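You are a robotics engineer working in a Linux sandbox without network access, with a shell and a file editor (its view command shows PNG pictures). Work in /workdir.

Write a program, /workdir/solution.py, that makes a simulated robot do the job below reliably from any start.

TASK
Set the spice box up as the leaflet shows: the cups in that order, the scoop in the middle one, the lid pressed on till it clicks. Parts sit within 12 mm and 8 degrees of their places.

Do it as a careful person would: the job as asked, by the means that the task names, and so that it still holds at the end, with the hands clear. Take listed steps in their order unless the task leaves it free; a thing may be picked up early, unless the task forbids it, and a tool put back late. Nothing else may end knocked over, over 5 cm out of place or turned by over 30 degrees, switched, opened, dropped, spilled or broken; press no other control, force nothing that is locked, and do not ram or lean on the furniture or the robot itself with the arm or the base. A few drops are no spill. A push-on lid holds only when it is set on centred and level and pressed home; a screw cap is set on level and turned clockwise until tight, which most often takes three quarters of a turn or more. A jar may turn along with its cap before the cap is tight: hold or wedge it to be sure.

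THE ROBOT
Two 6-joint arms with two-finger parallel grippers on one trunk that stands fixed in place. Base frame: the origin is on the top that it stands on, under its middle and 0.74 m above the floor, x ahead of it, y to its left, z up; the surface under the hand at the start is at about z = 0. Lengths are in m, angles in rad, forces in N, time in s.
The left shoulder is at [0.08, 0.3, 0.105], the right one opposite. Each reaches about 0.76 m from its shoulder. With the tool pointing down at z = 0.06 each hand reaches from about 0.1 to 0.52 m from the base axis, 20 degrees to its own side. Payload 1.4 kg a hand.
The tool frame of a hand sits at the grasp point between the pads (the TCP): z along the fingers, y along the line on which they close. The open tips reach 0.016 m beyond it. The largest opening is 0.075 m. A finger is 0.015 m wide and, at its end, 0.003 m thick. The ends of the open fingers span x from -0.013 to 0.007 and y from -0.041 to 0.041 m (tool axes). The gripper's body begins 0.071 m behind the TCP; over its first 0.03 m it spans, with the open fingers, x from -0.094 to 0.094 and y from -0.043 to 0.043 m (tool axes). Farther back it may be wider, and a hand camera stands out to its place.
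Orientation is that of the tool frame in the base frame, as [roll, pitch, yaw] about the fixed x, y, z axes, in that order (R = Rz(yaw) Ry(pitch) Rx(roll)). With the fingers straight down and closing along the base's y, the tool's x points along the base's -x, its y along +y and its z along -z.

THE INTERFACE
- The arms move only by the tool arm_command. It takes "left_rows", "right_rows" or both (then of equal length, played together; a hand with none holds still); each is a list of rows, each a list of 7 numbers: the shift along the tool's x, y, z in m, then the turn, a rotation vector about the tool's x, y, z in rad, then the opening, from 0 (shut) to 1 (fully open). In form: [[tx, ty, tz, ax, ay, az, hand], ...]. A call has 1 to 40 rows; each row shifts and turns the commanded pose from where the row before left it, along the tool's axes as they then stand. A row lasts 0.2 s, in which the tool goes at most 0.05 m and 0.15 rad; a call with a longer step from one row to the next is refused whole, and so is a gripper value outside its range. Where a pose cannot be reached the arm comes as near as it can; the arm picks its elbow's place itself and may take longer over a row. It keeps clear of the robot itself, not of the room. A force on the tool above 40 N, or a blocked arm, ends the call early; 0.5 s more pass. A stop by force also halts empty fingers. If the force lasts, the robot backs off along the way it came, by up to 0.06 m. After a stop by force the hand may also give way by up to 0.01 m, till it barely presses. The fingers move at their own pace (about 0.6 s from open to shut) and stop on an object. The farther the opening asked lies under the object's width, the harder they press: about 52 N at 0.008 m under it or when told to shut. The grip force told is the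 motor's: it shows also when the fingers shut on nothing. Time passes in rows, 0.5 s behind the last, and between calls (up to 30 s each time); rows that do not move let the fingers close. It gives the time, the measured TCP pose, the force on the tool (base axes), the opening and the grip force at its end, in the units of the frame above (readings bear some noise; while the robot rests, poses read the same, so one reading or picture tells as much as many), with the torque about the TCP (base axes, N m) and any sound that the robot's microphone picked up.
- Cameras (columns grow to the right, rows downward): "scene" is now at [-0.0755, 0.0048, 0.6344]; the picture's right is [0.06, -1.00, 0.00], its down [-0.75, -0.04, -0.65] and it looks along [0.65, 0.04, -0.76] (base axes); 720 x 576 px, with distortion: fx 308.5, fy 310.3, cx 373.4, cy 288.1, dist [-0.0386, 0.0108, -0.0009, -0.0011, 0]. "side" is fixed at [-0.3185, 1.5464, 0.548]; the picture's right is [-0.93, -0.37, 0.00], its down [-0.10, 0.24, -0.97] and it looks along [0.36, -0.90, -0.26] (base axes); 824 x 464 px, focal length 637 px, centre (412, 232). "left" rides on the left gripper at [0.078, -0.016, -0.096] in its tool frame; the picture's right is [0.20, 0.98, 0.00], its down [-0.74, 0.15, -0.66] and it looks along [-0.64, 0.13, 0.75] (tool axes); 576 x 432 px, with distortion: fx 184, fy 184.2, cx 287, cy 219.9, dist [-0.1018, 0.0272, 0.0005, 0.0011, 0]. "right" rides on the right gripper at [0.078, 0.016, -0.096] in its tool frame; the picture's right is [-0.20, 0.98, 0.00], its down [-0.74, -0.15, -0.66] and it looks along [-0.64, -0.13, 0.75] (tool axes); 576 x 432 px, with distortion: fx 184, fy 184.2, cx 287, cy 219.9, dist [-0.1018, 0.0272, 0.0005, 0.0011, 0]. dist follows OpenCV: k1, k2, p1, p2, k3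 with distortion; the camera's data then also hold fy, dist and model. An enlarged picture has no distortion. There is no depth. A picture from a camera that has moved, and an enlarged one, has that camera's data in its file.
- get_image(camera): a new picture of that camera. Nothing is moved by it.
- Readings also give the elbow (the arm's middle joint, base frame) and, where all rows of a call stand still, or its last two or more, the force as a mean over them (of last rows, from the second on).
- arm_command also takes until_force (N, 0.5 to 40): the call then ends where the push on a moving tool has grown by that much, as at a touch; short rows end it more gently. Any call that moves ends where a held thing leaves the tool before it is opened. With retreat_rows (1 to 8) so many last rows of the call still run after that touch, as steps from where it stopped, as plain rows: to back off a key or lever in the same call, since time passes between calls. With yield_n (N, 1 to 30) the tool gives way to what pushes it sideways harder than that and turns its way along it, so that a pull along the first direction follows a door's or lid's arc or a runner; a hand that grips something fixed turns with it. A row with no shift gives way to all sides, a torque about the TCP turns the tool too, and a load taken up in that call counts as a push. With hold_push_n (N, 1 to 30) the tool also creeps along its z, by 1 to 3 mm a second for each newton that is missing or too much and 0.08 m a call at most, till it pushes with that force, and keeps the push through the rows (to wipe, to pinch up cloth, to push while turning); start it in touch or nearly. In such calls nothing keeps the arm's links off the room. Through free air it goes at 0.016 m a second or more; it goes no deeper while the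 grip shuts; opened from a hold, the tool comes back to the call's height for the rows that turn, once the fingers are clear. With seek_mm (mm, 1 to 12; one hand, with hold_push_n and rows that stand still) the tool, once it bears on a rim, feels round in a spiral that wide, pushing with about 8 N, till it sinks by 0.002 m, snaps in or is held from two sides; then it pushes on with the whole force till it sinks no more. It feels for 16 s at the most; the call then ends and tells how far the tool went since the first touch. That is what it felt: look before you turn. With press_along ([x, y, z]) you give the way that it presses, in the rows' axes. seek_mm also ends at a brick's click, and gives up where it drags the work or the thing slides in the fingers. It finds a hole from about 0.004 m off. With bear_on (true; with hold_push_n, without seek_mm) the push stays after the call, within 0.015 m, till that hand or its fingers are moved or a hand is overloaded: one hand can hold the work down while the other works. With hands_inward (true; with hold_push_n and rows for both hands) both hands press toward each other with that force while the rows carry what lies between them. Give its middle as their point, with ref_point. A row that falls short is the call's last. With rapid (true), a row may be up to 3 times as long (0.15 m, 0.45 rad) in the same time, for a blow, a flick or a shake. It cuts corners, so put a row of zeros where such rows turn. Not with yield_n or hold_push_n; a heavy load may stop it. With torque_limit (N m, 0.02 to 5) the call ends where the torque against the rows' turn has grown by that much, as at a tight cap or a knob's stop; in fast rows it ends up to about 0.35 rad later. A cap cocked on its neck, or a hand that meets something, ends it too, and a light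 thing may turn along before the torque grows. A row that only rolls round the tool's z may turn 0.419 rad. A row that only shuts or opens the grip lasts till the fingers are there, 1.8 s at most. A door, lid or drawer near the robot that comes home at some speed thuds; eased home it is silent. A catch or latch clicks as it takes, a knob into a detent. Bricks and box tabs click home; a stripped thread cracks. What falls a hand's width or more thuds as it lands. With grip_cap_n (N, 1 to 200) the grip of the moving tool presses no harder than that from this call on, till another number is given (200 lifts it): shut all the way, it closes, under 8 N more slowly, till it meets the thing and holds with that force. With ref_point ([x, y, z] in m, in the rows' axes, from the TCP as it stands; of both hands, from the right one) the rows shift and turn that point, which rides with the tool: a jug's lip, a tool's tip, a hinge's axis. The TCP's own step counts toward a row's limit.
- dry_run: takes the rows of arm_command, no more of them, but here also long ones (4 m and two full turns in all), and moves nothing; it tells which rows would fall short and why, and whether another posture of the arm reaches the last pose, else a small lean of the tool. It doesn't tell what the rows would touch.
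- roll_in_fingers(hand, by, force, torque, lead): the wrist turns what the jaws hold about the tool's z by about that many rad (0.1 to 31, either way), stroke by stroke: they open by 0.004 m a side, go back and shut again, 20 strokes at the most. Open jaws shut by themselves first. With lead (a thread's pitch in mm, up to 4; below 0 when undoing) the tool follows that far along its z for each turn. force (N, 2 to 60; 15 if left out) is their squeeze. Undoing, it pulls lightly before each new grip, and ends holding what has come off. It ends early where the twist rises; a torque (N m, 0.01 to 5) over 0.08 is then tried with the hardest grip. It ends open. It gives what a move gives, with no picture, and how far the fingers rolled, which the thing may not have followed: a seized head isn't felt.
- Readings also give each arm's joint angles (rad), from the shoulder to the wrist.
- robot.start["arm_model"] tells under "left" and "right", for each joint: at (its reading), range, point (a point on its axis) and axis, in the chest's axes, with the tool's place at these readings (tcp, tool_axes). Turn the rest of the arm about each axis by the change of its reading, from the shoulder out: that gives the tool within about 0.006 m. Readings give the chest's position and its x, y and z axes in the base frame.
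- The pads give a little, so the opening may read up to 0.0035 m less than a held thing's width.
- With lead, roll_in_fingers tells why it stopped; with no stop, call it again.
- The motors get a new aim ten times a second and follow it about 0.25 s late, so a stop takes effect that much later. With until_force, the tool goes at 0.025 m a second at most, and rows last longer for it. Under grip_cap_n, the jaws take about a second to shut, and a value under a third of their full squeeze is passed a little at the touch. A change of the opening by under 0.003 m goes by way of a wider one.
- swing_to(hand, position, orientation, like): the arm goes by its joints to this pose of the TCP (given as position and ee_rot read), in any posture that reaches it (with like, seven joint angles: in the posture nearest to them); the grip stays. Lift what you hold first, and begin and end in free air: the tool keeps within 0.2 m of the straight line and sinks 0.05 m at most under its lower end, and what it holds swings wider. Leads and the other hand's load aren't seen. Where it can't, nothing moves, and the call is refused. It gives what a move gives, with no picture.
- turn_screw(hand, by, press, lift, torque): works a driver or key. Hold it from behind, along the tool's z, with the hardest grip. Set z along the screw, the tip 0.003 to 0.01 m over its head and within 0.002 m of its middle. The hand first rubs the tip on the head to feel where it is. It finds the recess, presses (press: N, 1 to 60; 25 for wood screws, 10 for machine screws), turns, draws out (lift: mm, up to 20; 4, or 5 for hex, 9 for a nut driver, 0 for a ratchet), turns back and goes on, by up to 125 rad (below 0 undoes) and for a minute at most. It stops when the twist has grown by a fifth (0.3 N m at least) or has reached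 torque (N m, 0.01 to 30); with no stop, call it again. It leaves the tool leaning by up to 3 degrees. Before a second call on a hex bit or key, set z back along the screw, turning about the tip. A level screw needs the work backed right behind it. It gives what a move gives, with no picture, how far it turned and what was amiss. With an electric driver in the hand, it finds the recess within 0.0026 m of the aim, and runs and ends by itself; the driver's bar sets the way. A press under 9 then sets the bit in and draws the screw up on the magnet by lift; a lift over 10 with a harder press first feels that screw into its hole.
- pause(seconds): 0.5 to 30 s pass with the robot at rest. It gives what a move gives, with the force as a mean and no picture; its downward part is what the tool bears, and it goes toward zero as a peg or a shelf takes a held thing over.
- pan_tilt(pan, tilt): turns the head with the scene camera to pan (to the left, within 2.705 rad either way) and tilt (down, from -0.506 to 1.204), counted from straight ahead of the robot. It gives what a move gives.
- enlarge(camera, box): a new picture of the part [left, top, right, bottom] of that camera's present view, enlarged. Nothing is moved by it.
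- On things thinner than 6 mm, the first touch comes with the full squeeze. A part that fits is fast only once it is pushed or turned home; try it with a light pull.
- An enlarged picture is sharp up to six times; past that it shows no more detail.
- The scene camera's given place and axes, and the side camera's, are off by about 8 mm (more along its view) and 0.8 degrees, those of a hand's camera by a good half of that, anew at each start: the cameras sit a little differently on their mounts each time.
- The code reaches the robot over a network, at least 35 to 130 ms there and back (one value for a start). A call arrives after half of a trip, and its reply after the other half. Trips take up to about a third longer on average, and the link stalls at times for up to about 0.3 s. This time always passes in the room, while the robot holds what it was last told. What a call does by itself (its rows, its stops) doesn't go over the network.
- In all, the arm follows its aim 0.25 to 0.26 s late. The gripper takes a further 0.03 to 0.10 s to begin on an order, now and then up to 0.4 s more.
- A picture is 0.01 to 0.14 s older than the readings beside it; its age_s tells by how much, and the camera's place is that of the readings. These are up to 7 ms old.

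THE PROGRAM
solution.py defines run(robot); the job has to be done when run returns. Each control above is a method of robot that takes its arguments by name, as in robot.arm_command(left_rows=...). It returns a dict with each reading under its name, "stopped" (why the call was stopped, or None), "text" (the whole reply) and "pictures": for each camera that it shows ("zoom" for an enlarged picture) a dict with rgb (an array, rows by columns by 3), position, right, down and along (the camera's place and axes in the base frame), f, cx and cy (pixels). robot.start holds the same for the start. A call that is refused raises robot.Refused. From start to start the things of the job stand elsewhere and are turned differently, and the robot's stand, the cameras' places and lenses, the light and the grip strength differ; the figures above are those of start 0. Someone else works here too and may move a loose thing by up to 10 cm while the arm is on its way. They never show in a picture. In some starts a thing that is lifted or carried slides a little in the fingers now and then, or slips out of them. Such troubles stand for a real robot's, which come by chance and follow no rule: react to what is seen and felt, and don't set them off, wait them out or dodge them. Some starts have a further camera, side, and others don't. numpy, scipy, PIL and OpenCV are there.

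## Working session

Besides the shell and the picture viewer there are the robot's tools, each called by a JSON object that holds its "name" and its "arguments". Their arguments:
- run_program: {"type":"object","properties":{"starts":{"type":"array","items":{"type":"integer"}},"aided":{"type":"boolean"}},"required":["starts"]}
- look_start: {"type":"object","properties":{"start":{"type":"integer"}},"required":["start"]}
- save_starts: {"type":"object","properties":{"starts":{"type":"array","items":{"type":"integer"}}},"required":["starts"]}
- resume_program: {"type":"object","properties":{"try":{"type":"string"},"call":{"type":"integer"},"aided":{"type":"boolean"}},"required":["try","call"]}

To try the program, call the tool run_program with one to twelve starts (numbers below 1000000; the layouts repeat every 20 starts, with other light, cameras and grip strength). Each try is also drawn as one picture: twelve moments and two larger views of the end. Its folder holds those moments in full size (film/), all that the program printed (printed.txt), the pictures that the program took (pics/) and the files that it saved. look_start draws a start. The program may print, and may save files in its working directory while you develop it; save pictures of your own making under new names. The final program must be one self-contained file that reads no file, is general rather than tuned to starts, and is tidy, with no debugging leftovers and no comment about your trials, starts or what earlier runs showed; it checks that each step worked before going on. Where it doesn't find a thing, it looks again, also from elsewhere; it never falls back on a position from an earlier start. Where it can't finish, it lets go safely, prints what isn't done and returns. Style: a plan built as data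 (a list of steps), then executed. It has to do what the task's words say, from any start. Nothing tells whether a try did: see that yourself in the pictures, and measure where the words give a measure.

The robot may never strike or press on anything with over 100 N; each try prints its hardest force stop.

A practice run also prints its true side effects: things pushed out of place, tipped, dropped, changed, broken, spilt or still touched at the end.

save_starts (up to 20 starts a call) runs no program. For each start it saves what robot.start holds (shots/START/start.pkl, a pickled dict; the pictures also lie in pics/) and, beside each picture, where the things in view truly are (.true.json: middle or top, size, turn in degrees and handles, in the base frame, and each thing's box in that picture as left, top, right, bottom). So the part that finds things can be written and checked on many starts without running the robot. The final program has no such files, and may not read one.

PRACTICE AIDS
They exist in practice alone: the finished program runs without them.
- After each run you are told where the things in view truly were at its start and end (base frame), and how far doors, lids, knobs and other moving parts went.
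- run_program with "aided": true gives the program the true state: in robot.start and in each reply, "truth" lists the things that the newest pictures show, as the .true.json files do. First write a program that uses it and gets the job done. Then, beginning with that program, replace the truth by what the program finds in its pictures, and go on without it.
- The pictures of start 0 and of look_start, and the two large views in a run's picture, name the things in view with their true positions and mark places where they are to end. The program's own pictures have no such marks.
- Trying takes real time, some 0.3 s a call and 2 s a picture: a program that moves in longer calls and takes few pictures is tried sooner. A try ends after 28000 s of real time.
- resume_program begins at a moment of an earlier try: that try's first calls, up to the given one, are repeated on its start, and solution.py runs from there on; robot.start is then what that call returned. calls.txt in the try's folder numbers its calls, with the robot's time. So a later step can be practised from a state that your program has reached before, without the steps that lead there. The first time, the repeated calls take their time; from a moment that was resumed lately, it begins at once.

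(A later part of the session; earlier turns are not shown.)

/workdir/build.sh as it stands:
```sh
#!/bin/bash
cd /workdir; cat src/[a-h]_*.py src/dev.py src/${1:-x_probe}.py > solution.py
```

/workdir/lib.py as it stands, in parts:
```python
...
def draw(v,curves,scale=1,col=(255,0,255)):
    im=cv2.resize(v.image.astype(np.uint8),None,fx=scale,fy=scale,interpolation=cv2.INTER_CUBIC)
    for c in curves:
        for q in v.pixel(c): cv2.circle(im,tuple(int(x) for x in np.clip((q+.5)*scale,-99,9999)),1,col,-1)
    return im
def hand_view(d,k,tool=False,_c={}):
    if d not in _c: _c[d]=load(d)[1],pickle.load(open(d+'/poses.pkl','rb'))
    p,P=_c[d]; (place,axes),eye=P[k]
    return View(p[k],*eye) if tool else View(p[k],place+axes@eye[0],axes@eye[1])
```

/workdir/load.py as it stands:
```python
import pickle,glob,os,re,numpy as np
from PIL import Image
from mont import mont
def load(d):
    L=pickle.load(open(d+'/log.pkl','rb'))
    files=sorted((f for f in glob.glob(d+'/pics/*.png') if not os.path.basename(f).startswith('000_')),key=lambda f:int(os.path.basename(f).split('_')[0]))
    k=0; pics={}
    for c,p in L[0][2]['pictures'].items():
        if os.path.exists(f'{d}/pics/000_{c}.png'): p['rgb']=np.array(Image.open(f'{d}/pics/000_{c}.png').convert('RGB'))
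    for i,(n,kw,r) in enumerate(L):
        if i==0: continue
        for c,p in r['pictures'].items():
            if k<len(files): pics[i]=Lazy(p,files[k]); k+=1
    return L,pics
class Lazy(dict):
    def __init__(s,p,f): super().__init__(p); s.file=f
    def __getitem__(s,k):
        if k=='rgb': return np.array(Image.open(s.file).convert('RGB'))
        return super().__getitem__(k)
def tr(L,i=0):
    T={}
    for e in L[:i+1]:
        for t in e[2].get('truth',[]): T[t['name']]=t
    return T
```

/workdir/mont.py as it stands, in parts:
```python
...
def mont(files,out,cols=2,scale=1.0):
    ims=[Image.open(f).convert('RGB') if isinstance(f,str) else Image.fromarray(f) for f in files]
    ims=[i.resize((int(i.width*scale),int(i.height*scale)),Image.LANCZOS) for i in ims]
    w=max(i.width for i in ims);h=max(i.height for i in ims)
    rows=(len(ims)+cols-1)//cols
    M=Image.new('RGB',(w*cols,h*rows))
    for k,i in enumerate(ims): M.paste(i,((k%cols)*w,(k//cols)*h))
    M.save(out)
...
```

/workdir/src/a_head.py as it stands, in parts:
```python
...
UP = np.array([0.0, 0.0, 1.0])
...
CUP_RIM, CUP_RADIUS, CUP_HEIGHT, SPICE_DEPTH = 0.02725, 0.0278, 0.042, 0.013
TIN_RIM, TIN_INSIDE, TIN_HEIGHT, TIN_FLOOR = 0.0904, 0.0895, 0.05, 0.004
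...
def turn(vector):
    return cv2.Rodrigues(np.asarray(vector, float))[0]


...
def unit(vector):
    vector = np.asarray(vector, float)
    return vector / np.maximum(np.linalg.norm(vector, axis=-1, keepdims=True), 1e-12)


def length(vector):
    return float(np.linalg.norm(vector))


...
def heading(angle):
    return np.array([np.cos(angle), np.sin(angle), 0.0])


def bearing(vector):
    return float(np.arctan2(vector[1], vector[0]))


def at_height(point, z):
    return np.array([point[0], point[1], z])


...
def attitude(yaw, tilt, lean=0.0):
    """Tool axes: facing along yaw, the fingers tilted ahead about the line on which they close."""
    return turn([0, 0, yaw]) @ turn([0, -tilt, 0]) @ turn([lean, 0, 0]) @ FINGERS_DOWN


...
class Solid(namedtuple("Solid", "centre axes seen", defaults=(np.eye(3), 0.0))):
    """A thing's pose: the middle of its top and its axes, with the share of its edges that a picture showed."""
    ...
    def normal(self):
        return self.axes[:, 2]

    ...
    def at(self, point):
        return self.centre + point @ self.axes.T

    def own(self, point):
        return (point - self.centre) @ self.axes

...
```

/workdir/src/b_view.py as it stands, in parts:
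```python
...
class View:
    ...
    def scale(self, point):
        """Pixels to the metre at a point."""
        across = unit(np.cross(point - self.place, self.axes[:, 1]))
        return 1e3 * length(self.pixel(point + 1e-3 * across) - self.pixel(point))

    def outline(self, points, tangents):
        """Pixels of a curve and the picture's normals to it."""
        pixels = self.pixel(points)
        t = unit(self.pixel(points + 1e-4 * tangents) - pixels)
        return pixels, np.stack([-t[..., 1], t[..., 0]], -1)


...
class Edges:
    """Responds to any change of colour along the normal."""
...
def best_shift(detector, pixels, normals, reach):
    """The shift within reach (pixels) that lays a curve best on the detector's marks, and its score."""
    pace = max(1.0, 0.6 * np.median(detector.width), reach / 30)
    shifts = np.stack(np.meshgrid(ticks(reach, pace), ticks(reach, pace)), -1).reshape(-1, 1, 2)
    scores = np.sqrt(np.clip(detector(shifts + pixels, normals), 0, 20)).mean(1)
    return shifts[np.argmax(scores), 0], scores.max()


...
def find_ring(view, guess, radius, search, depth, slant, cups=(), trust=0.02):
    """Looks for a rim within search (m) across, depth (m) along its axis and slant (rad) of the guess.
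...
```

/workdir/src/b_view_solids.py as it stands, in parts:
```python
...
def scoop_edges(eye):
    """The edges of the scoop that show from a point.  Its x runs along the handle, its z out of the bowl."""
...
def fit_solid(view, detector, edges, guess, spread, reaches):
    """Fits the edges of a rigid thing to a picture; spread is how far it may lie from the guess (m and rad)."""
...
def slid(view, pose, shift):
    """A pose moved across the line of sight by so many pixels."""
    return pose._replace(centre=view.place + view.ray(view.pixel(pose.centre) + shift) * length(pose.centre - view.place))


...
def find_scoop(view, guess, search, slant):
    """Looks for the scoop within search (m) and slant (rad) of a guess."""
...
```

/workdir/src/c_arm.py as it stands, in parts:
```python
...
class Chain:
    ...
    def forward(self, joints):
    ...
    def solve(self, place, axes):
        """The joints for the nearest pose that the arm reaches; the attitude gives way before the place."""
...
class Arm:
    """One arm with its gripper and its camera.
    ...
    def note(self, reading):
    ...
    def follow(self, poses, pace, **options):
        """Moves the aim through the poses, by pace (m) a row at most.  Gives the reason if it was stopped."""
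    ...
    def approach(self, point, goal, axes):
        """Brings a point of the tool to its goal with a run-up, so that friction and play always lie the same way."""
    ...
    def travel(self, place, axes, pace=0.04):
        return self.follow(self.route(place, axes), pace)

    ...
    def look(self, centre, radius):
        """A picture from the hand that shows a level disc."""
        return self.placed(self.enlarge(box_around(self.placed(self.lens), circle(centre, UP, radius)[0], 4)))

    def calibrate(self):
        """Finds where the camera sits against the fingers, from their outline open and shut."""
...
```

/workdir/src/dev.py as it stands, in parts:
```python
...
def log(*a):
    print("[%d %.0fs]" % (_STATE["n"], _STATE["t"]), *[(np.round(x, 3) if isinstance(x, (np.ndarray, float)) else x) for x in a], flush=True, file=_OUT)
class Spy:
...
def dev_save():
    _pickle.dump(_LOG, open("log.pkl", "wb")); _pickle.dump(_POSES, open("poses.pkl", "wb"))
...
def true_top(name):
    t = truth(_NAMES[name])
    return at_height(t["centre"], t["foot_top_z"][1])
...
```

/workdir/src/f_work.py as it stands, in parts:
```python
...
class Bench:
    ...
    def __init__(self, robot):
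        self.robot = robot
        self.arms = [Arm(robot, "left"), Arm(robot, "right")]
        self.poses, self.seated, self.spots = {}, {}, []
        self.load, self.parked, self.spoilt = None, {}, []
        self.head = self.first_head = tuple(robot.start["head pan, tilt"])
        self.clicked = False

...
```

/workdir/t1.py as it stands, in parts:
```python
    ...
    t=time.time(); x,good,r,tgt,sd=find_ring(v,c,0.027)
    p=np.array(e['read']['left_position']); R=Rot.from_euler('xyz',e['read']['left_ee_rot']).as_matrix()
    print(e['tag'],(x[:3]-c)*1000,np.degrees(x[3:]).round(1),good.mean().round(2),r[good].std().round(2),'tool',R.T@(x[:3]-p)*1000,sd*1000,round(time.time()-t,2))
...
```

View /tmp/m.png

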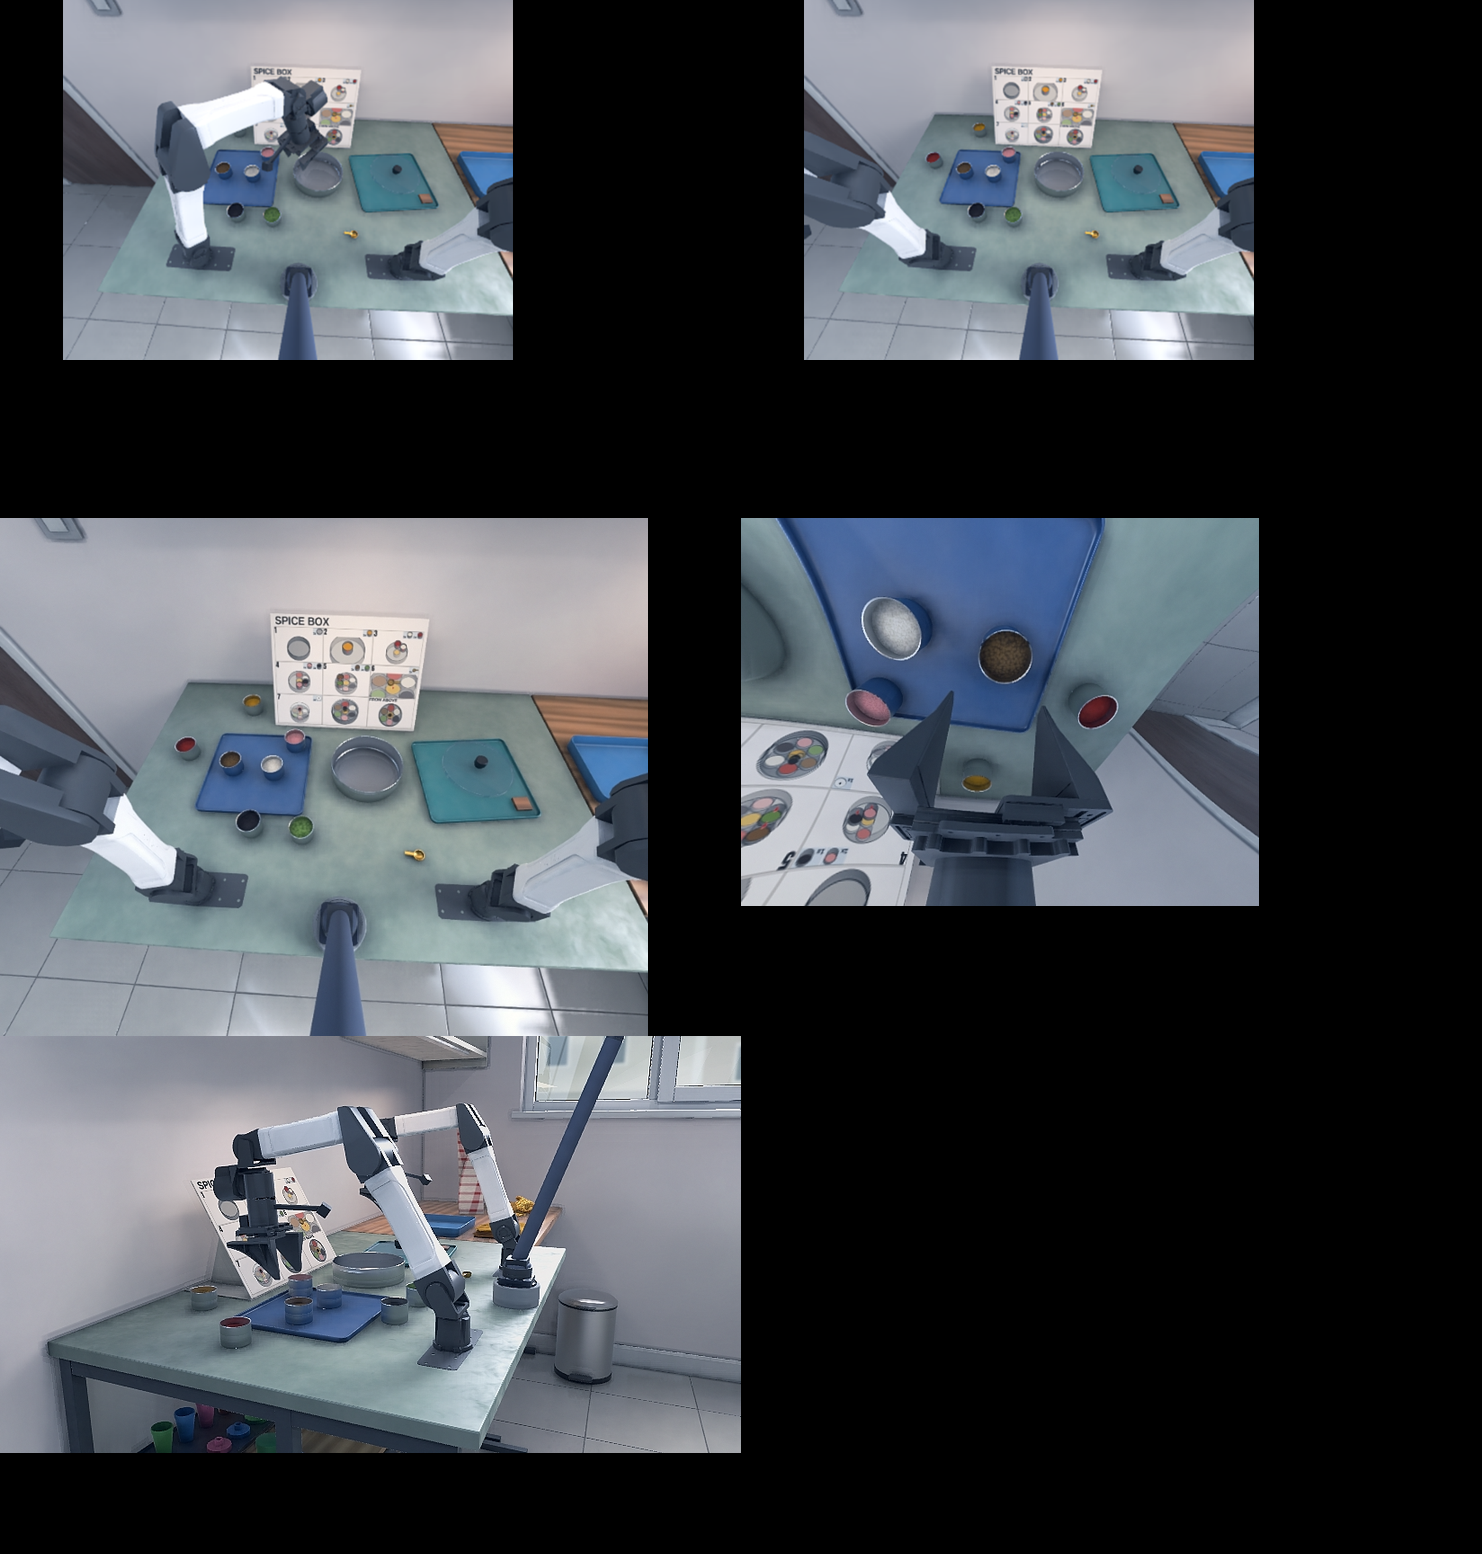

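```bash
cd /workdir && cat > src/x_play.py <<'E'
def run(robot):
    robot = Spy(robot)
    try:
        a = Arm(robot, "left"); a.calibrate()
        cup = Solid(true_top("turmeric") + [0, 0, 0])
        out = at_height(cup.centre - a.foot, 0)
        tilt = 0.62 if length(out) > .5 else .45
        axes = attitude(bearing(out), tilt)
        guess = cup
        for z in (0.15, 0.125, 0.10, 0.15):
            place = at_height(cup.centre - 0.005 * unit(out), z)
            q = a.chain.solve(place, axes)
            for way in ([0,0,0,0,0,0], [0,0,0,1,0,0], [0,0,0,-1,0,0], [0,0,1,0,0,0], [0,0,-1,0,0,0]):
                if z != 0.125 and way[2]: continue
                before = a.chain.forward(q - np.array(way) * [0,0,.03,.08,0,0])[:2]
                if any(way): a.follow([before, before, (place, axes)], 0.012)
                else: a.travel(place, axes)
                v = a.look(guess.centre, 0.07)
                f = find_ring(v, guess, CUP_RIM, 0.035, 0.03, 0.15)
                if f.seen > .6: guess = Solid(f.centre)
                log(z, way, f.seen, (f.centre - cup.centre) * 1000, np.degrees(f.normal[:2]), a.joints, a.force)
    finally:
        dev_save()
E
./build.sh x_play
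```

```text
(no output)
```

{"name": "run_program", "arguments": {"starts": [6], "aided": true}}

```text
start 6: the program ran to its end; ended at 28 s after 32 calls; force stops 0; side effects: none; picture: runs/016_start6/film.png
truly, at the start (base frame, m): round spice tin middle [0.379, -0.055, 0.025], turned -176.0 degrees; turmeric cup middle [0.61, 0.298, 0.021], turned 131.0 degrees; red chilli cup middle [0.422, 0.442, 0.021], turned -61.0 degrees; coconut cup middle [0.364, 0.19, 0.025], turned 12.0 degrees; mustard seed cup middle [0.203, 0.216, 0.021], turned -179.0 degrees; pink salt cup middle [0.462, 0.144, 0.025], turned 177.0 degrees; cardamom cup middle [0.194, 0.094, 0.021], turned -71.0 degrees; cumin cup middle [0.373, 0.302, 0.025], turned 26.0 degrees; spice scoop middle [0.154, -0.162, 0.006], turned 82.0 degrees; spice tin lid middle [0.411, -0.363, 0.023], turned 165.0 degrees; blue tray middle [0.369, 0.235, 0.006], turned -90.0 degrees; teal tray middle [0.378, -0.339, 0.006], turned -84.0 degrees; leaflet middle [0.639, 0.007, 0.133], turned -91.0 degrees; tea masala tin middle [0.429, 0.342, -0.281], turned -96.0 degrees
truly, at the end (base frame, m): round spice tin middle [0.379, -0.055, 0.025], turned -176.0 degrees; turmeric cup middle [0.61, 0.298, 0.021], turned 131.0 degrees; red chilli cup middle [0.422, 0.442, 0.021], turned -61.0 degrees; coconut cup middle [0.364, 0.19, 0.025], turned 12.0 degrees; mustard seed cup middle [0.203, 0.216, 0.021], turned -179.0 degrees; pink salt cup middle [0.462, 0.144, 0.025], turned 177.0 degrees; cardamom cup middle [0.194, 0.094, 0.021], turned -71.0 degrees; cumin cup middle [0.373, 0.302, 0.025], turned 26.0 degrees; spice scoop middle [0.154, -0.162, 0.006], turned 82.0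 degrees; spice tin lid middle [0.411, -0.363, 0.023], turned 165.0 degrees; teal tray middle [0.378, -0.339, 0.006], turned -84.0 degrees; blue tray middle [0.369, 0.235, 0.006], turned -90.0 degrees; leaflet middle [0.639, 0.007, 0.133], turned -91.0 degrees; blue kulfi mould middle [0.669, 0.32, -0.281], turned -90.0 degrees; pink kulfi mould middle [0.669, 0.25, -0.281], turned -90.0 degrees; green kulfi mould middle [0.669, 0.39, -0.281], turned -90.0 degrees
```

```bash
cd /workdir; cat runs/016_start6/log.txt
```

```text
[4 2s] calibrate left [ -5.25   0.93   1.81  -3.1  -15.99 -11.52] 0.99
[6 4s] 0.15 [0, 0, 0, 0, 0, 0] 0.844 [14.78  1.18 20.6 ] [-5.97  0.84] [0.   0.74 0.79 1.   1.57 0.  ] [-4.6 -1.3 -2.7]
[8 6s] 0.15 [0, 0, 0, 1, 0, 0] 0.979 [14.79  0.75 20.89] [-5.81  1.03] [0.   0.74 0.78 0.99 1.57 0.  ] [-3.4 -0.2 -2.3]
[10 8s] 0.15 [0, 0, 0, -1, 0, 0] 0.979 [14.81  0.21 21.88] [-5.83  1.06] [0.01 0.75 0.77 1.01 1.57 0.  ] [ 5.6 -0.6  2. ]
[12 10s] 0.125 [0, 0, 0, 0, 0, 0] 1.0 [10.59  0.86 19.39] [-5.72  1.07] [0.   0.72 0.93 0.88 1.57 0.  ] [ 4.1 -0.2  0.3]
[14 12s] 0.125 [0, 0, 0, 1, 0, 0] 0.99 [11.05  1.64 20.37] [-5.88  1.02] [0.   0.71 0.94 0.86 1.57 0.  ] [ 3.6 -0.7  1.2]
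[16 14s] 0.125 [0, 0, 0, -1, 0, 0] 0.979 [11.48  0.91 19.54] [-5.85  1.03] [0.   0.72 0.93 0.88 1.57 0.  ] [ 3.1 -0.1  1.3]
[18 16s] 0.125 [0, 0, 1, 0, 0, 0] 0.99 [11.23  1.46 19.84] [-5.91  1.05] [0.   0.72 0.93 0.88 1.57 0.  ] [3.5 0.  1.9]
[20 17s] 0.125 [0, 0, -1, 0, 0, 0] 0.99 [11.14  0.52 19.5 ] [-5.81  1.09] [0.01 0.71 0.93 0.88 1.57 0.  ] [2.2 0.3 0.3]
[22 19s] 0.1 [0, 0, 0, 0, 0, 0] 0.844 [ 7.98  1.55 19.89] [-6.04  1.1 ] [0.   0.7  1.06 0.77 1.57 0.  ] [4.9 0.8 1. ]
[24 21s] 0.1 [0, 0, 0, 1, 0, 0] 0.865 [ 7.95  1.98 18.54] [-6.    1.01] [0.   0.7  1.06 0.76 1.57 0.  ] [ 0.  -0.6  0.8]
[26 23s] 0.1 [0, 0, 0, -1, 0, 0] 0.823 [ 8.13  0.99 19.41] [-6.03  1.05] [0.01 0.7  1.05 0.77 1.57 0.  ] [ 3.8 -0.2  1.4]
[28 24s] 0.15 [0, 0, 0, 0, 0, 0] 0.896 [17.74  1.06 26.17] [-6.85  0.95] [0.   0.75 0.78 0.99 1.57 0.  ] [-4.6 -0.6 -2.3]
[30 26s] 0.15 [0, 0, 0, 1, 0, 0] 0.979 [15.42  0.5  21.02] [-5.81  1.03] [0.   0.76 0.76 1.   1.57 0.  ] [-1.9 -0.4 -1.1]
[32 28s] 0.15 [0, 0, 0, -1, 0, 0] 0.979 [15.32 -0.19 20.71] [-5.69  1.09] [0.01 0.75 0.76 1.01 1.57 0.  ] [-5.3 -0.5 -1.8]
```

```bash
cd /workdir && python - <<'E'
from lib import *
def check(d,show):
    L,p=load(d); S=L[0][2]; out=[]
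    eye={}
    for s in ('left','right'):
        R=Rotation.from_euler('xyz',S[s+'_ee_rot']).as_matrix(); c=S['pictures'][s]
        eye[s]=R.T@(np.array(c['position'])-S[s+'_position']), R.T@np.column_stack([c['right'],c['down'],c['along']])
    last=S
    for k,(n,kw,r) in enumerate(L):
        if 'left_ee_rot' in r and n!='enlarge': last=r; kl=k
        if n=='enlarge' and kw['camera']!='scene':
            s=kw['camera']; c=r['pictures']['zoom']
            R=Rotation.from_euler('xyz',last[s+'_ee_rot']).as_matrix()
            dp=(np.array(c['position'])-(last[s+'_position']+R@eye[s][0]))*1000
            out.append((k,dp))
            if k in show or (not show and length(dp)>1.0): print(d,k,dp,c.get('age_s'),[x for x in r if x!='pictures'][:6] if k in show[:1] else '', len(L[kl][1].get(s+'_rows',[])))
    return out
check('runs/015_start6',[25,26,28,30,46,48,65,67])
check('runs/016_start6',[6,22,28,30])
for s in (0,2,4,9): check('runs/015_start%d'%s,[])
L,p=load('runs/015_start6')
print(np.round(L[27][1]['left_rows'],3)); print(L[28][2]['text']); print({k:v for k,v in L[28][2]['pictures']['zoom'].items()})
E
```

```text
runs/015_start6 25 [-0.7252  0.8392 -0.2402] 0.038 ['stopped', 'text', '1.79 times; it has an f, cx and cy of its own', 'truth'] 2
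runs/015_start6 26 [-0.6252  0.8392 -0.2402] 0.051  2
runs/015_start6 28 [-0.4412 -0.2255 -0.8093] 0.038  19
runs/015_start6 30 [-0.0466  0.1763 -0.7233] 0.046  7
runs/015_start6 46 [-0.7228 -0.4634 -0.4779] 0.041  32
runs/015_start6 48 [-0.0506 -0.281  -0.3902] 0.035  8
runs/015_start6 65 [-0.542  -0.3048 -0.9471] 0.023  32
runs/015_start6 67 [-0.3275 -0.2311 -0.6483] 0.041  7
runs/016_start6 6 [-0.1388 -0.279  -0.4504] 0.022 ['stopped', 'text', '2.51 times; it has an f, cx and cy of its own', 'truth'] 7
runs/016_start6 22 [-0.2532 -0.1645 -0.7462] 0.029  1
runs/016_start6 28 [-0.3554 -0.2328 -0.237 ] 0.052  2
runs/016_start6 30 [-0.1554  0.1672 -0.837 ] 0.047  5
runs/015_start0 48 [ 0.5928  0.6025 -0.7111] 0.027  3
runs/015_start0 53 [ 0.6281  0.4663 -0.6369] 0.044  3
runs/015_start0 86 [-0.3375 -0.1748 -1.0243] 0.053  6
runs/015_start0 96 [ 1.2341  0.4307 -0.2615] 0.055  13
runs/015_start0 97 [ 1.2341  0.4307 -0.1615] 0.048  13
runs/015_start0 106 [ 0.8913  0.7938 -0.6172] 0.033  5
runs/015_start0 210 [-1.069   0.0311 -0.4903] 0.051  15
runs/015_start0 211 [-1.169   0.0311 -0.3903] 0.05  15
runs/015_start0 214 [-0.3448 -0.2215 -1.1505] 0.025  12
runs/015_start0 235 [ 1.0187  0.2346 -0.0597] 0.055  19
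runs/015_start0 236 [ 1.0187  0.3346 -0.2597] 0.036  19
runs/015_start0 238 [ 1.3552 -0.0175 -0.3894] 0.042  4
runs/015_start0 239 [ 1.3552 -0.2175 -0.4894] 0.035  4
runs/015_start0 241 [ 1.4308  0.0813 -0.4524] 0.047  3
runs/015_start0 242 [ 1.4308  0.0813 -0.4524] 0.054  3
runs/015_start0 244 [ 1.4358  0.024  -0.3087] 0.036  3
runs/015_start0 245 [ 1.4358  0.024  -0.3087] 0.049  3
runs/015_start0 251 [ 1.4756  0.273  -0.4117] 0.053  1
runs/015_start0 1199 [-0.9545 -0.2706 -0.5935] 0.041  8
runs/015_start0 1208 [-1.1192 -0.4295 -0.3271] 0.046  2
runs/015_start0 1209 [-1.2192 -0.5295 -0.4271] 0.038  2
runs/015_start2 32 [-0.3602  0.9241 -0.9653] 0.025  38
runs/015_start2 33 [-0.2602  0.8241 -0.9653] 0.031  38
runs/015_start2 35 [ 0.1955 -0.8865 -0.538 ] 0.027  21
runs/015_start2 37 [ 0.2003 -1.4782 -0.3248] 0.023  6
runs/015_start2 42 [ 0.3796 -1.3362 -0.8776] 0.036  1
runs/015_start2 45 [-0.0395  0.8844 -0.7163] 0.042  22
runs/015_start2 46 [-0.0395  0.9844 -0.7163] 0.021  22
runs/015_start2 57 [ 0.014   0.9369 -0.7856] 0.021  3
runs/015_start2 59 [-0.1847 -0.2715 -0.9576] 0.037  17
runs/015_start2 68 [-0.266   0.5925 -0.8122] 0.026  18
runs/015_start2 69 [-0.266   0.5925 -0.9122] 0.025  18
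runs/015_start2 71 [-0.4795  0.5446 -0.7353] 0.03  13
runs/015_start2 72 [-0.6795  0.1446 -1.0353] 0.023  13
runs/015_start2 123 [ 0.1179  1.0523 -0.5543] 0.048  20
runs/015_start2 125 [ 0.3809  1.15   -0.7598] 0.04  6
runs/015_start2 234 [ 0.979  -1.4291 -0.1714] 0.048  19
runs/015_start2 236 [ 0.772  -1.2474 -0.2944] 0.02  7
runs/015_start2 240 [ 0.7115 -1.0737 -0.3364] 0.021  1
runs/015_start2 243 [ 0.5162  1.5315 -0.604 ] 0.029  27
runs/015_start2 244 [ 0.5162  1.5315 -0.604 ] 0.048  27
runs/015_start2 246 [ 0.626   1.4872 -0.4672] 0.053  12
runs/015_start2 247 [ 0.626   1.4872 -0.5672] 0.033  12
runs/015_start2 249 [ 0.5594  1.1203 -0.1845] 0.052  3
runs/015_start2 250 [ 0.5594  1.1203 -0.3845] 0.042  3
runs/015_start2 256 [ 0.3004  1.3924 -0.5666] 0.023  7
runs/015_start2 258 [-0.0739 -1.0079 -0.5151] 0.036  18
runs/015_start2 260 [-0.2513 -0.8669 -0.4481] 0.025  6
runs/015_start2 548 [-0.4143  0.5857 -0.8167] 0.024  6
runs/015_start2 550 [-0.0552  0.3678 -0.9454] 0.053  4
runs/015_start2 557 [ 0.7249  1.2015 -0.7003] 0.024  11
runs/015_start2 558 [ 0.6249  1.3015 -0.7003] 0.03  11
runs/015_start2 560 [ 0.9997  1.362  -0.3736] 0.021  12
runs/015_start2 561 [ 0.9997  1.362  -0.2736] 0.047  12
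runs/015_start2 563 [ 0.8131  1.3548 -0.848 ] 0.03  3
runs/015_start2 564 [ 0.8131  1.3548 -0.948 ] 0.046  3
runs/015_start2 570 [ 0.8005  1.4732 -0.562 ] 0.034  7
runs/015_start2 586 [-0.9688  0.4619 -0.261 ] 0.028  6
runs/015_start2 605 [-0.272   0.2044 -0.9949] 0.044  3
runs/015_start2 613 [-0.196   0.8626 -0.5171] 0.025  2
runs/015_start2 624 [-0.4808  0.9289 -0.9728] 0.045  1
runs/015_start2 668 [ 0.5684 -1.0243 -0.3564] 0.033  15
runs/015_start2 669 [ 0.6684 -1.0243 -0.3564] 0.032  15
runs/015_start2 671 [ 0.5268 -1.4788 -0.4337] 0.05  14
runs/015_start2 672 [ 0.7268 -1.2788 -0.3337] 0.03  14
runs/015_start2 674 [ 0.3695 -1.3258 -0.1575] 0.049  3
runs/015_start2 675 [ 0.2695 -1.4258 -0.1575] 0.038  3
runs/015_start2 681 [ 0.4073 -1.4453 -0.1173] 0.04  7
runs/015_start2 694 [ 0.8265  1.0876 -0.8736] 0.045  15
runs/015_start2 696 [ 0.4975  1.1526 -0.6328] 0.044  10
runs/015_start2 698 [ 0.5538  1.4385 -0.9935] 0.043  3
runs/015_start2 703 [ 0.8775  1.3041 -0.7283] 0.052  6
runs/015_start2 704 [ 0.7775  1.4041 -0.7283] 0.04  6
runs/015_start2 717 [ 0.9392  1.3366 -0.6384] 0.025  39
runs/015_start2 719 [ 1.0414  1.1955 -0.6413] 0.033  6
runs/015_start2 725 [ 0.5399  1.3763 -0.6622] 0.046  6
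runs/015_start2 727 [ 1.0252  1.3004 -0.4546] 0.025  10
runs/015_start2 732 [ 0.6553  1.6691 -0.8526] 0.024  6
runs/015_start2 733 [ 0.6553  1.7691 -0.7526] 0.028  6
runs/015_start4 65 [-1.1169 -0.7601  0.273 ] 0.028  17
runs/015_start4 107 [0.2514 1.0574 0.1113] 0.023  17
runs/015_start4 161 [-0.4546 -0.7842  1.0709] 0.04  3
runs/015_start4 162 [-0.4546 -0.8842  1.1709] 0.024  3
runs/015_start4 181 [-0.7635 -0.4506  0.5524] 0.03  18
runs/015_start4 182 [-0.7635 -0.4506  0.6524] 0.051  18
runs/015_start4 184 [-0.7335 -0.6646  0.6783] 0.023  4
runs/015_start4 185 [-0.7335 -0.6646  0.6783] 0.027  4
runs/015_start4 187 [-0.6246 -0.7665  0.4275] 0.033  3
runs/015_start4 188 [-0.6246 -0.8665  0.3275] 0.038  3
runs/015_start4 190 [-0.7341 -1.0044  0.6616] 0.047  3
runs/015_start4 191 [-0.7341 -1.0044  0.6616] 0.028  3
runs/015_start4 193 [-0.5571 -0.9186  0.4437] 0.046  3
runs/015_start4 194 [-0.5571 -0.9186  0.4437] 0.044  3
runs/015_start4 200 [-0.8499 -0.5119  0.2096] 0.04  1
runs/015_start4 240 [-1.2956 -0.199   0.5655] 0.029  24
runs/015_start4 242 [-1.1403 -0.3122  0.5322] 0.041  9
runs/015_start4 244 [-1.1956 -0.5696  0.3086] 0.036  4
runs/015_start4 246 [-1.3023 -0.6009  0.5001] 0.05  5
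runs/015_start4 252 [-0.79   -0.4716  0.5404] 0.032  12
runs/015_start4 254 [-0.8649 -0.7033  0.8995] 0.054  9
runs/015_start4 256 [-0.8442 -0.589   0.5457] 0.05  3
runs/015_start4 262 [-1.0601 -0.6976  0.4681] 0.028  3
runs/015_start4 263 [-1.1601 -0.5976  0.5681] 0.048  3
runs/015_start9 24 [-1.1792  0.2711  0.0374] 0.076  37
runs/015_start9 25 [-1.1792  0.2711 -0.0626] 0.077  37
runs/015_start9 36 [-1.2483 -0.0023  0.2545] 0.093  14
runs/015_start9 37 [-1.2483 -0.0023  0.2545] 0.083  14
runs/015_start9 39 [-1.132   0.0755  0.3013] 0.081  8
runs/015_start9 40 [-1.332  -0.1245  0.4013] 0.091  8
runs/015_start9 42 [-1.3789 -0.234   0.2322] 0.082  3
runs/015_start9 43 [-1.3789 -0.234   0.2322] 0.092  3
runs/015_start9 49 [-1.0585  0.3021 -0.2384] 0.077  3
runs/015_start9 64 [-0.8378 -0.2742  0.7311] 0.085  13
runs/015_start9 80 [-1.4849  0.1214  0.5482] 0.064  10
runs/015_start9 81 [-1.4849  0.1214  0.6482] 0.075  10
runs/015_start9 83 [-1.5893  0.1921  0.286 ] 0.067  13
runs/015_start9 84 [-1.5893  0.1921  0.186 ] 0.09  13
runs/015_start9 86 [-1.4529 -0.1409  0.7806] 0.065  3
runs/015_start9 87 [-1.4529 -0.1409  0.7806] 0.088  3
runs/015_start9 93 [-1.5259  0.0424  0.4036] 0.076  5
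runs/015_start9 104 [-1.7584  0.8828  0.0432] 0.074  18
runs/015_start9 105 [-1.7584  0.8828  0.0432] 0.068  18
runs/015_start9 107 [-1.2999  1.0401  0.114 ] 0.067  13
runs/015_start9 108 [-1.3999  1.0401  0.214 ] 0.08  13
runs/015_start9 110 [-1.688   0.9076  0.233 ] 0.081  3
runs/015_start9 111 [-1.488   0.7076 -0.067 ] 0.068  3
runs/015_start9 117 [-1.6203  1.116   0.3146] 0.076  7
runs/015_start9 160 [-0.9244  0.1972  0.3492] 0.085  3
runs/015_start9 161 [-0.9244  0.1972  0.3492] 0.066  3
runs/015_start9 205 [-0.8335  0.3252  0.5588] 0.09  3
runs/015_start9 212 [-1.5235  0.9159  0.2152] 0.082  16
runs/015_start9 213 [-1.6235  1.0159  0.2152] 0.075  16
runs/015_start9 215 [-1.5436  0.4237  0.2611] 0.086  4
runs/015_start9 216 [-1.5436  0.4237  0.2611] 0.092  4
runs/015_start9 218 [-1.4634  0.8074  0.4425] 0.093  3
runs/015_start9 219 [-1.4634  0.8074  0.4425] 0.09  3
runs/015_start9 224 [-1.3224  0.8867  0.4057] 0.071  1
runs/015_start9 445 [-1.2708  0.5136  0.3466] 0.087  15
runs/015_start9 447 [-1.6397  0.5537  0.2375] 0.07  9
runs/015_start9 449 [-1.3237  0.4319 -0.2453] 0.081  3
runs/015_start9 454 [-1.8438  0.6016  0.3394] 0.075  3
runs/015_start9 455 [-1.8438  0.7016  0.2394] 0.063  3
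[[ 0.     0.     0.    -0.    -0.    -0.     0.96 ]
 [ 0.004  0.028 -0.001 -0.027 -0.017 -0.066  0.96 ]
 [ 0.004  0.028 -0.001 -0.028 -0.018 -0.066  0.96 ]
 [ 0.004  0.028 -0.001 -0.029 -0.018 -0.065  0.96 ]
 [ 0.004  0.028 -0.001 -0.03  -0.018 -0.064  0.96 ]
 [ 0.003  0.027 -0.001 -0.031 -0.018 -0.064  0.96 ]
 [ 0.003  0.027 -0.001 -0.033 -0.018 -0.063  0.96 ]
 [ 0.003  0.027 -0.001 -0.034 -0.019 -0.062  0.96 ]
 [ 0.003  0.027 -0.001 -0.035 -0.019 -0.062  0.96 ]
 [ 0.003  0.027 -0.002 -0.036 -0.019 -0.061  0.96 ]
 [ 0.003  0.026 -0.002 -0.037 -0.019 -0.06   0.96 ]
 [ 0.003  0.026 -0.002 -0.038 -0.019 -0.059  0.96 ]
 [ 0.002  0.026 -0.001 -0.039 -0.02  -0.059  0.96 ]
 [-0.022 -0.001  0.016  0.    -0.    -0.     0.96 ]
 [-0.022 -0.001  0.016  0.    -0.    -0.     0.96 ]
 [-0.022 -0.001  0.016  0.    -0.    -0.     0.96 ]
 [-0.022 -0.001  0.016  0.    -0.    -0.     0.96 ]
 [-0.022 -0.001  0.016  0.    -0.    -0.     0.96 ]
 [-0.022 -0.001  0.016 -0.     0.     0.     0.96 ]]
3.32 times; it has an f, cx and cy of its own
{'position': array([0.4885, 0.2654, 0.171 ]), 'right': array([-0.1525,  0.9765, -0.1521]), 'down': array([0.2021, 0.1815, 0.9624]), 'along': array([ 0.9674,  0.1161, -0.2251]), 'f': 610.8, 'cx': 261.4, 'cy': 561.5, 'age_s': 0.038, 'rgb': None}
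```

```bash
cd /workdir && cat > src/x_play.py <<'E'
def run(robot):
    robot = Spy(robot)
    try:
        a = Arm(robot, "left"); a.calibrate()
        cup = Solid(true_top("turmeric") + [0, 0, 0])
        out = at_height(cup.centre - a.foot, 0)
        axes = attitude(bearing(out), .64)
        guess = Solid(cup.centre + [.015, 0, .02])
        place = at_height(cup.centre - 0.002 * unit(out), .145)
        def look(tag):
            v = a.look(guess.centre, 0.08)
            f = find_ring(v, guess, CUP_RIM, 0.035, 0.03, 0.2)
            log(tag, f.seen, (f.centre - cup.centre) * 1000, np.degrees(f.normal[:2]), a.joints, a.force)
        for pace in (0.03, 0.015, 0.03):
            a.follow([(place - [.16, 0, 0], axes)], 0.03)
            a.follow([(place, axes)], pace)
            look("at once %.3f" % pace)
            a.note(robot.pause(seconds=0.5)); look("0.5")
            a.note(robot.pause(seconds=2)); look("2.5")
            a.approach(np.zeros(3), place, axes); look("runup")
    finally:
        dev_save()
E
./build.sh x_play
```

```text
(no output)
```

{"name": "run_program", "arguments": {"starts": [6], "aided": true}}

```text
start 6: the program ran to its end; ended at 34 s after 31 calls; force stops 0; side effects: none; picture: runs/017_start6/film.png
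truly, at the start (base frame, m): round spice tin middle [0.379, -0.055, 0.025], turned -176.0 degrees; turmeric cup middle [0.61, 0.298, 0.021], turned 131.0 degrees; red chilli cup middle [0.422, 0.442, 0.021], turned -61.0 degrees; coconut cup middle [0.364, 0.19, 0.025], turned 12.0 degrees; mustard seed cup middle [0.203, 0.216, 0.021], turned -179.0 degrees; pink salt cup middle [0.462, 0.144, 0.025], turned 177.0 degrees; cardamom cup middle [0.194, 0.094, 0.021], turned -71.0 degrees; cumin cup middle [0.373, 0.302, 0.025], turned 26.0 degrees; spice scoop middle [0.154, -0.162, 0.006], turned 82.0 degrees; spice tin lid middle [0.411, -0.363, 0.023], turned 165.0 degrees; blue tray middle [0.369, 0.235, 0.006], turned -90.0 degrees; teal tray middle [0.378, -0.339, 0.006], turned -84.0 degrees; leaflet middle [0.639, 0.007, 0.133], turned -91.0 degrees; tea masala tin middle [0.429, 0.342, -0.281], turned -96.0 degrees
truly, at the end (base frame, m): round spice tin middle [0.379, -0.055, 0.025], turned -176.0 degrees; turmeric cup middle [0.61, 0.298, 0.021], turned 131.0 degrees; red chilli cup middle [0.422, 0.442, 0.021], turned -61.0 degrees; coconut cup middle [0.364, 0.19, 0.025], turned 12.0 degrees; mustard seed cup middle [0.203, 0.216, 0.021], turned -179.0 degrees; pink salt cup middle [0.462, 0.144, 0.025], turned 177.0 degrees; cardamom cup middle [0.194, 0.094, 0.021], turned -71.0 degrees; cumin cup middle [0.373, 0.302, 0.025], turned 26.0 degrees; spice scoop middle [0.154, -0.162, 0.006], turned 82.0 degrees; spice tin lid middle [0.411, -0.363, 0.023], turned 165.0 degrees; teal tray middle [0.378, -0.339, 0.006], turned -84.0 degrees; blue tray middle [0.369, 0.235, 0.006], turned -90.0 degrees; leaflet middle [0.639, 0.007, 0.133], turned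 -91.0 degrees; blue kulfi mould middle [0.669, 0.32, -0.281], turned -90.0 degrees; pink kulfi mould middle [0.669, 0.25, -0.281], turned -90.0 degrees; green kulfi mould middle [0.669, 0.39, -0.281], turned -90.0 degrees
```

```bash
cd /workdir; cat runs/017_start6/log.txt
```

```text
[4 2s] calibrate left [ -5.24   0.92   1.8   -3.07 -16.   -11.6 ] 0.99
[7 6s] at once 0.030 0.875 [21.85  1.56 36.92] [-8.46  0.99] [0.   0.72 0.84 0.92 1.57 0.  ] [-4.7  0.2 -2.4]
[9 7s] 0.5 0.969 [13.48  1.31 20.27] [-5.82  1.01] [0.   0.73 0.84 0.93 1.57 0.  ] [-4.8 -0.5 -1.1]
[11 10s] 2.5 0.979 [13.41  1.24 20.29] [-5.74  1.04] [0.   0.73 0.84 0.93 1.57 0.  ] [-4.1 -0.8 -0.5]
[13 12s] runup 0.969 [13.36 -0.78 21.18] [-5.93  1.03] [ 0.01  0.73  0.84  0.95  1.57 -0.01] [-0.5  0.3 -1.2]
[16 17s] at once 0.015 0.969 [14.8   1.15 23.65] [-6.29  1.12] [ 0.    0.73  0.84  0.94  1.57 -0.01] [3.9 0.7 0.4]
[18 19s] 0.5 0.979 [13.54  1.17 21.14] [-5.88  1.07] [ 0.    0.73  0.83  0.94  1.57 -0.01] [-0.6  0.4 -1.8]
[20 22s] 2.5 0.969 [13.64  1.09 21.09] [-5.93  1.08] [ 0.    0.73  0.83  0.94  1.57 -0.01] [ 1.4 -0.4 -1.1]
[22 24s] runup 0.979 [13.65 -0.58 21.53] [-5.89  0.97] [ 0.    0.73  0.83  0.95  1.57 -0.  ] [4.6 0.5 1.5]
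[25 28s] at once 0.030 0.896 [21.69 -0.2  36.44] [-8.41  1.01] [ 0.    0.72  0.85  0.92  1.56 -0.  ] [-4.  -0.1 -3.3]
[27 29s] 0.5 0.969 [13.33 -0.31 20.25] [-5.75  0.96] [ 0.    0.72  0.84  0.92  1.56 -0.  ] [-3.5 -0.2 -2.2]
[29 32s] 2.5 0.979 [13.53 -0.28 20.3 ] [-5.89  0.99] [ 0.    0.72  0.84  0.92  1.56 -0.  ] [-3.5  0.3 -1.4]
[31 34s] runup 0.969 [13.78 -0.71 20.55] [-5.79  0.93] [ 0.    0.74  0.81  0.96  1.57 -0.01] [-4.   0.3 -1.8]
```

```bash
cd /workdir
cat > t16.py <<'E'
from lib import *
ims=[]
for d,k0,k in (('runs/015_start9',229,231),('runs/015_start9',229,233),('runs/015_start2',703,704)):
    v0=hand_view(d,k0); v=hand_view(d,k)
    L,p=load(d); t=tr(L,k)['spice scoop']
    g=Solid(np.array(t['centre'])+[0,0,.006]-.01*heading(np.radians(t['yaw'])),turn(np.radians(t['yaw'])*UP))
    if k0==229: g=find_scoop(v0,g,0.03,1.3)
    else:
        tin=find_ring(v0,Solid(at_height(tr(L,k)['round spice tin']['centre'],.05)),TIN_RIM,.02,.02,.05); g=g._replace(centre=g.centre-at_height(tr(L,k)['round spice tin']['centre'],.05)+tin.centre)
    det=Edges(v.image,max(0.0006*v.scale(g.centre),1.8))
    for far in (-.04,0,.04,.08,.12):
        s=g._replace(centre=g.centre+far*(g.centre-v.place))
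        pts,tg=scoop_edges(s.own(v.place)); o=v.outline(s.at(pts),tg@s.axes.T); sc=v.scale(s.centre)
        s=slid(v,s,best_shift(Edges(v.image,.002*sc),*o,.012*sc)[0])
        f=fit_solid(v,det,scoop_edges,s,[.01,.01,.002,.3,.3,.3],(4,3,2,1))
        print(k,far,round(f.seen,3),(f.centre-g.centre)*1000,np.degrees(f.normal[:2]))
        if far in(0,.12): ims.append(draw(v,[f.at(scoop_edges(f.own(v.place))[0])],2)[200:750,250:900])
mont(ims,'/tmp/m.png',2,.8)
L,p=load('runs/015_start2')
for k in (128,129,130): print(L[k][2]['text'].split('head pan')[-1],L[k][2]['left_position'],L[k][2]['left_ft_force'],len(L[k][1]['left_rows']),np.sum(L[k][1]['left_rows'],0)[:6])
import collections
for s in (0,1,2,9):
    L,p=load('runs/015_start%d'%s); c=collections.Counter()
    for n,kw,r in L:
        if n=='dry_run': c[re.sub(r'[\d.]+','#',str([v for k,v in r.items() if 'short' in k]))[-130:]]+=1
    print(s,c.most_common(5))
E
python t16.py
```

```text
231 -0.04 0.761 [ 2.627   1.2198 -0.001 ] [ 1.5017 -0.7909]
231 0 0.529 [ 3.0849 -3.1253 -4.0796] [2.8365 1.7533]
231 0.04 0.591 [  4.996  -11.5841 -11.3889] [1.0903 1.0797]
231 0.08 0.574 [  5.0278 -11.8224 -11.6149] [1.1136 1.1983]
231 0.12 0.586 [  5.0653 -12.0757 -11.861 ] [1.1271 1.3133]
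233 -0.04 0.79 [3.4358 0.7384 0.0618] [ 1.5118 -0.7662]
233 0 0.418 [ 4.9473 -6.4516 -6.1818] [5.6279 2.1455]
233 0.04 0.523 [  5.6112 -10.4235  -9.5598] [1.0775 0.833 ]
233 0.08 0.525 [  5.6332 -10.6078  -9.7238] [1.1025 0.9409]
233 0.12 0.528 [  5.6941 -11.1775 -10.245 ] [1.2132 1.2482]
704 -0.04 0.632 [ 0.6021 -1.3087  0.4507] [ 0.0981 -0.5456]
704 0 0.639 [ 0.6477 -1.5545  0.291 ] [ 0.0933 -0.4786]
704 0.04 0.527 [  2.8243 -10.4684  -5.6097] [-0.9697  1.121 ]
704 0.08 0.517 [  4.3234 -20.9824 -12.5055] [-0.5944  3.06  ]
704 0.12 0.496 [  4.5978 -23.2696 -13.9858] [-0.7649  3.4688]
, tilt: [0.255, 0.972] [0.171, 0.3637, 0.0726] [-1.6, 0.0, -0.2] 1 [0. 0. 0. 0. 0. 0.]
, tilt: [0.255, 0.972] [0.1712, 0.364, 0.052] [0.2, 0.1, 1.1] 3 [ 0.0111  0.0007  0.023  -0.0026 -0.0048  0.0032]
, tilt: [0.255, 0.972] [0.1712, 0.3642, 0.0519] [-0.8, 0.4, 1.0] 1 [ 0.0022  0.0003  0.0044 -0.003  -0.0058  0.0023]
0 [('[]', 770), ("w #, #, #, # (row #: the arm would meet the other arm; short by # m and # rad; another posture of the arm reaches the last pose)']", 46), ("'row #, #, # (row #: the arm would meet the other arm; short by # m and # rad; another posture of the arm reaches the last pose)']", 26), ('nd # rad; no clear posture reaches the last pose from here; it does with the tool turned by [-#, #, -#] rad about the base axes)"]', 16), ("['row #, # (row #: the arm would meet the other arm; short by # m and # rad; another posture of the arm reaches the last pose)']", 11)]
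1 [('[]', 325), ('d # rad; no clear posture reaches the last pose from here; it does with the tool turned by [-#, -#, -#] rad about the base axes)"]', 19), ('and # rad; no clear posture reaches the last pose from here; it does with the tool turned by [-#, #, #] rad about the base axes)"]', 9), (", #, #, #, # (row #: the arm would meet the other arm; short by # m and # rad; another posture of the arm reaches the last pose)']", 7), ("w #, #, #, # (row #: the arm would meet the other arm; short by # m and # rad; another posture of the arm reaches the last pose)']", 7)]
2 [('nd # rad; no clear posture reaches the last pose from here; it does with the tool turned by [-#, #, -#] rad about the base axes)"]', 109), ('and # rad; no clear posture reaches the last pose from here; it does with the tool turned by [-#, #, #] rad about the base axes)"]', 102), (' and # rad; no clear posture reaches the last pose from here; it does with the tool turned by [#, #, #] rad about the base axes)"]', 70), ('and # rad; no clear posture reaches the last pose from here; it does with the tool turned by [#, #, -#] rad about the base axes)"]', 62), ("and # rad; no clear posture reaches the last pose from here; it does with the tool turned by [-#, #, #] rad about the base axes)']", 11)]
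9 [('[]', 158), ('d # rad; no clear posture reaches the last pose from here; it does with the tool turned by [-#, -#, -#] rad about the base axes)"]', 6), ('["row # (row #: the arm would meet the robot\'s body; short by # m and # rad; another posture of the arm reaches the last pose)"]', 2), ('nd # rad; no clear posture reaches the last pose from here; it does with the tool turned by [-#, #, -#] rad about the base axes)"]', 2)]
```

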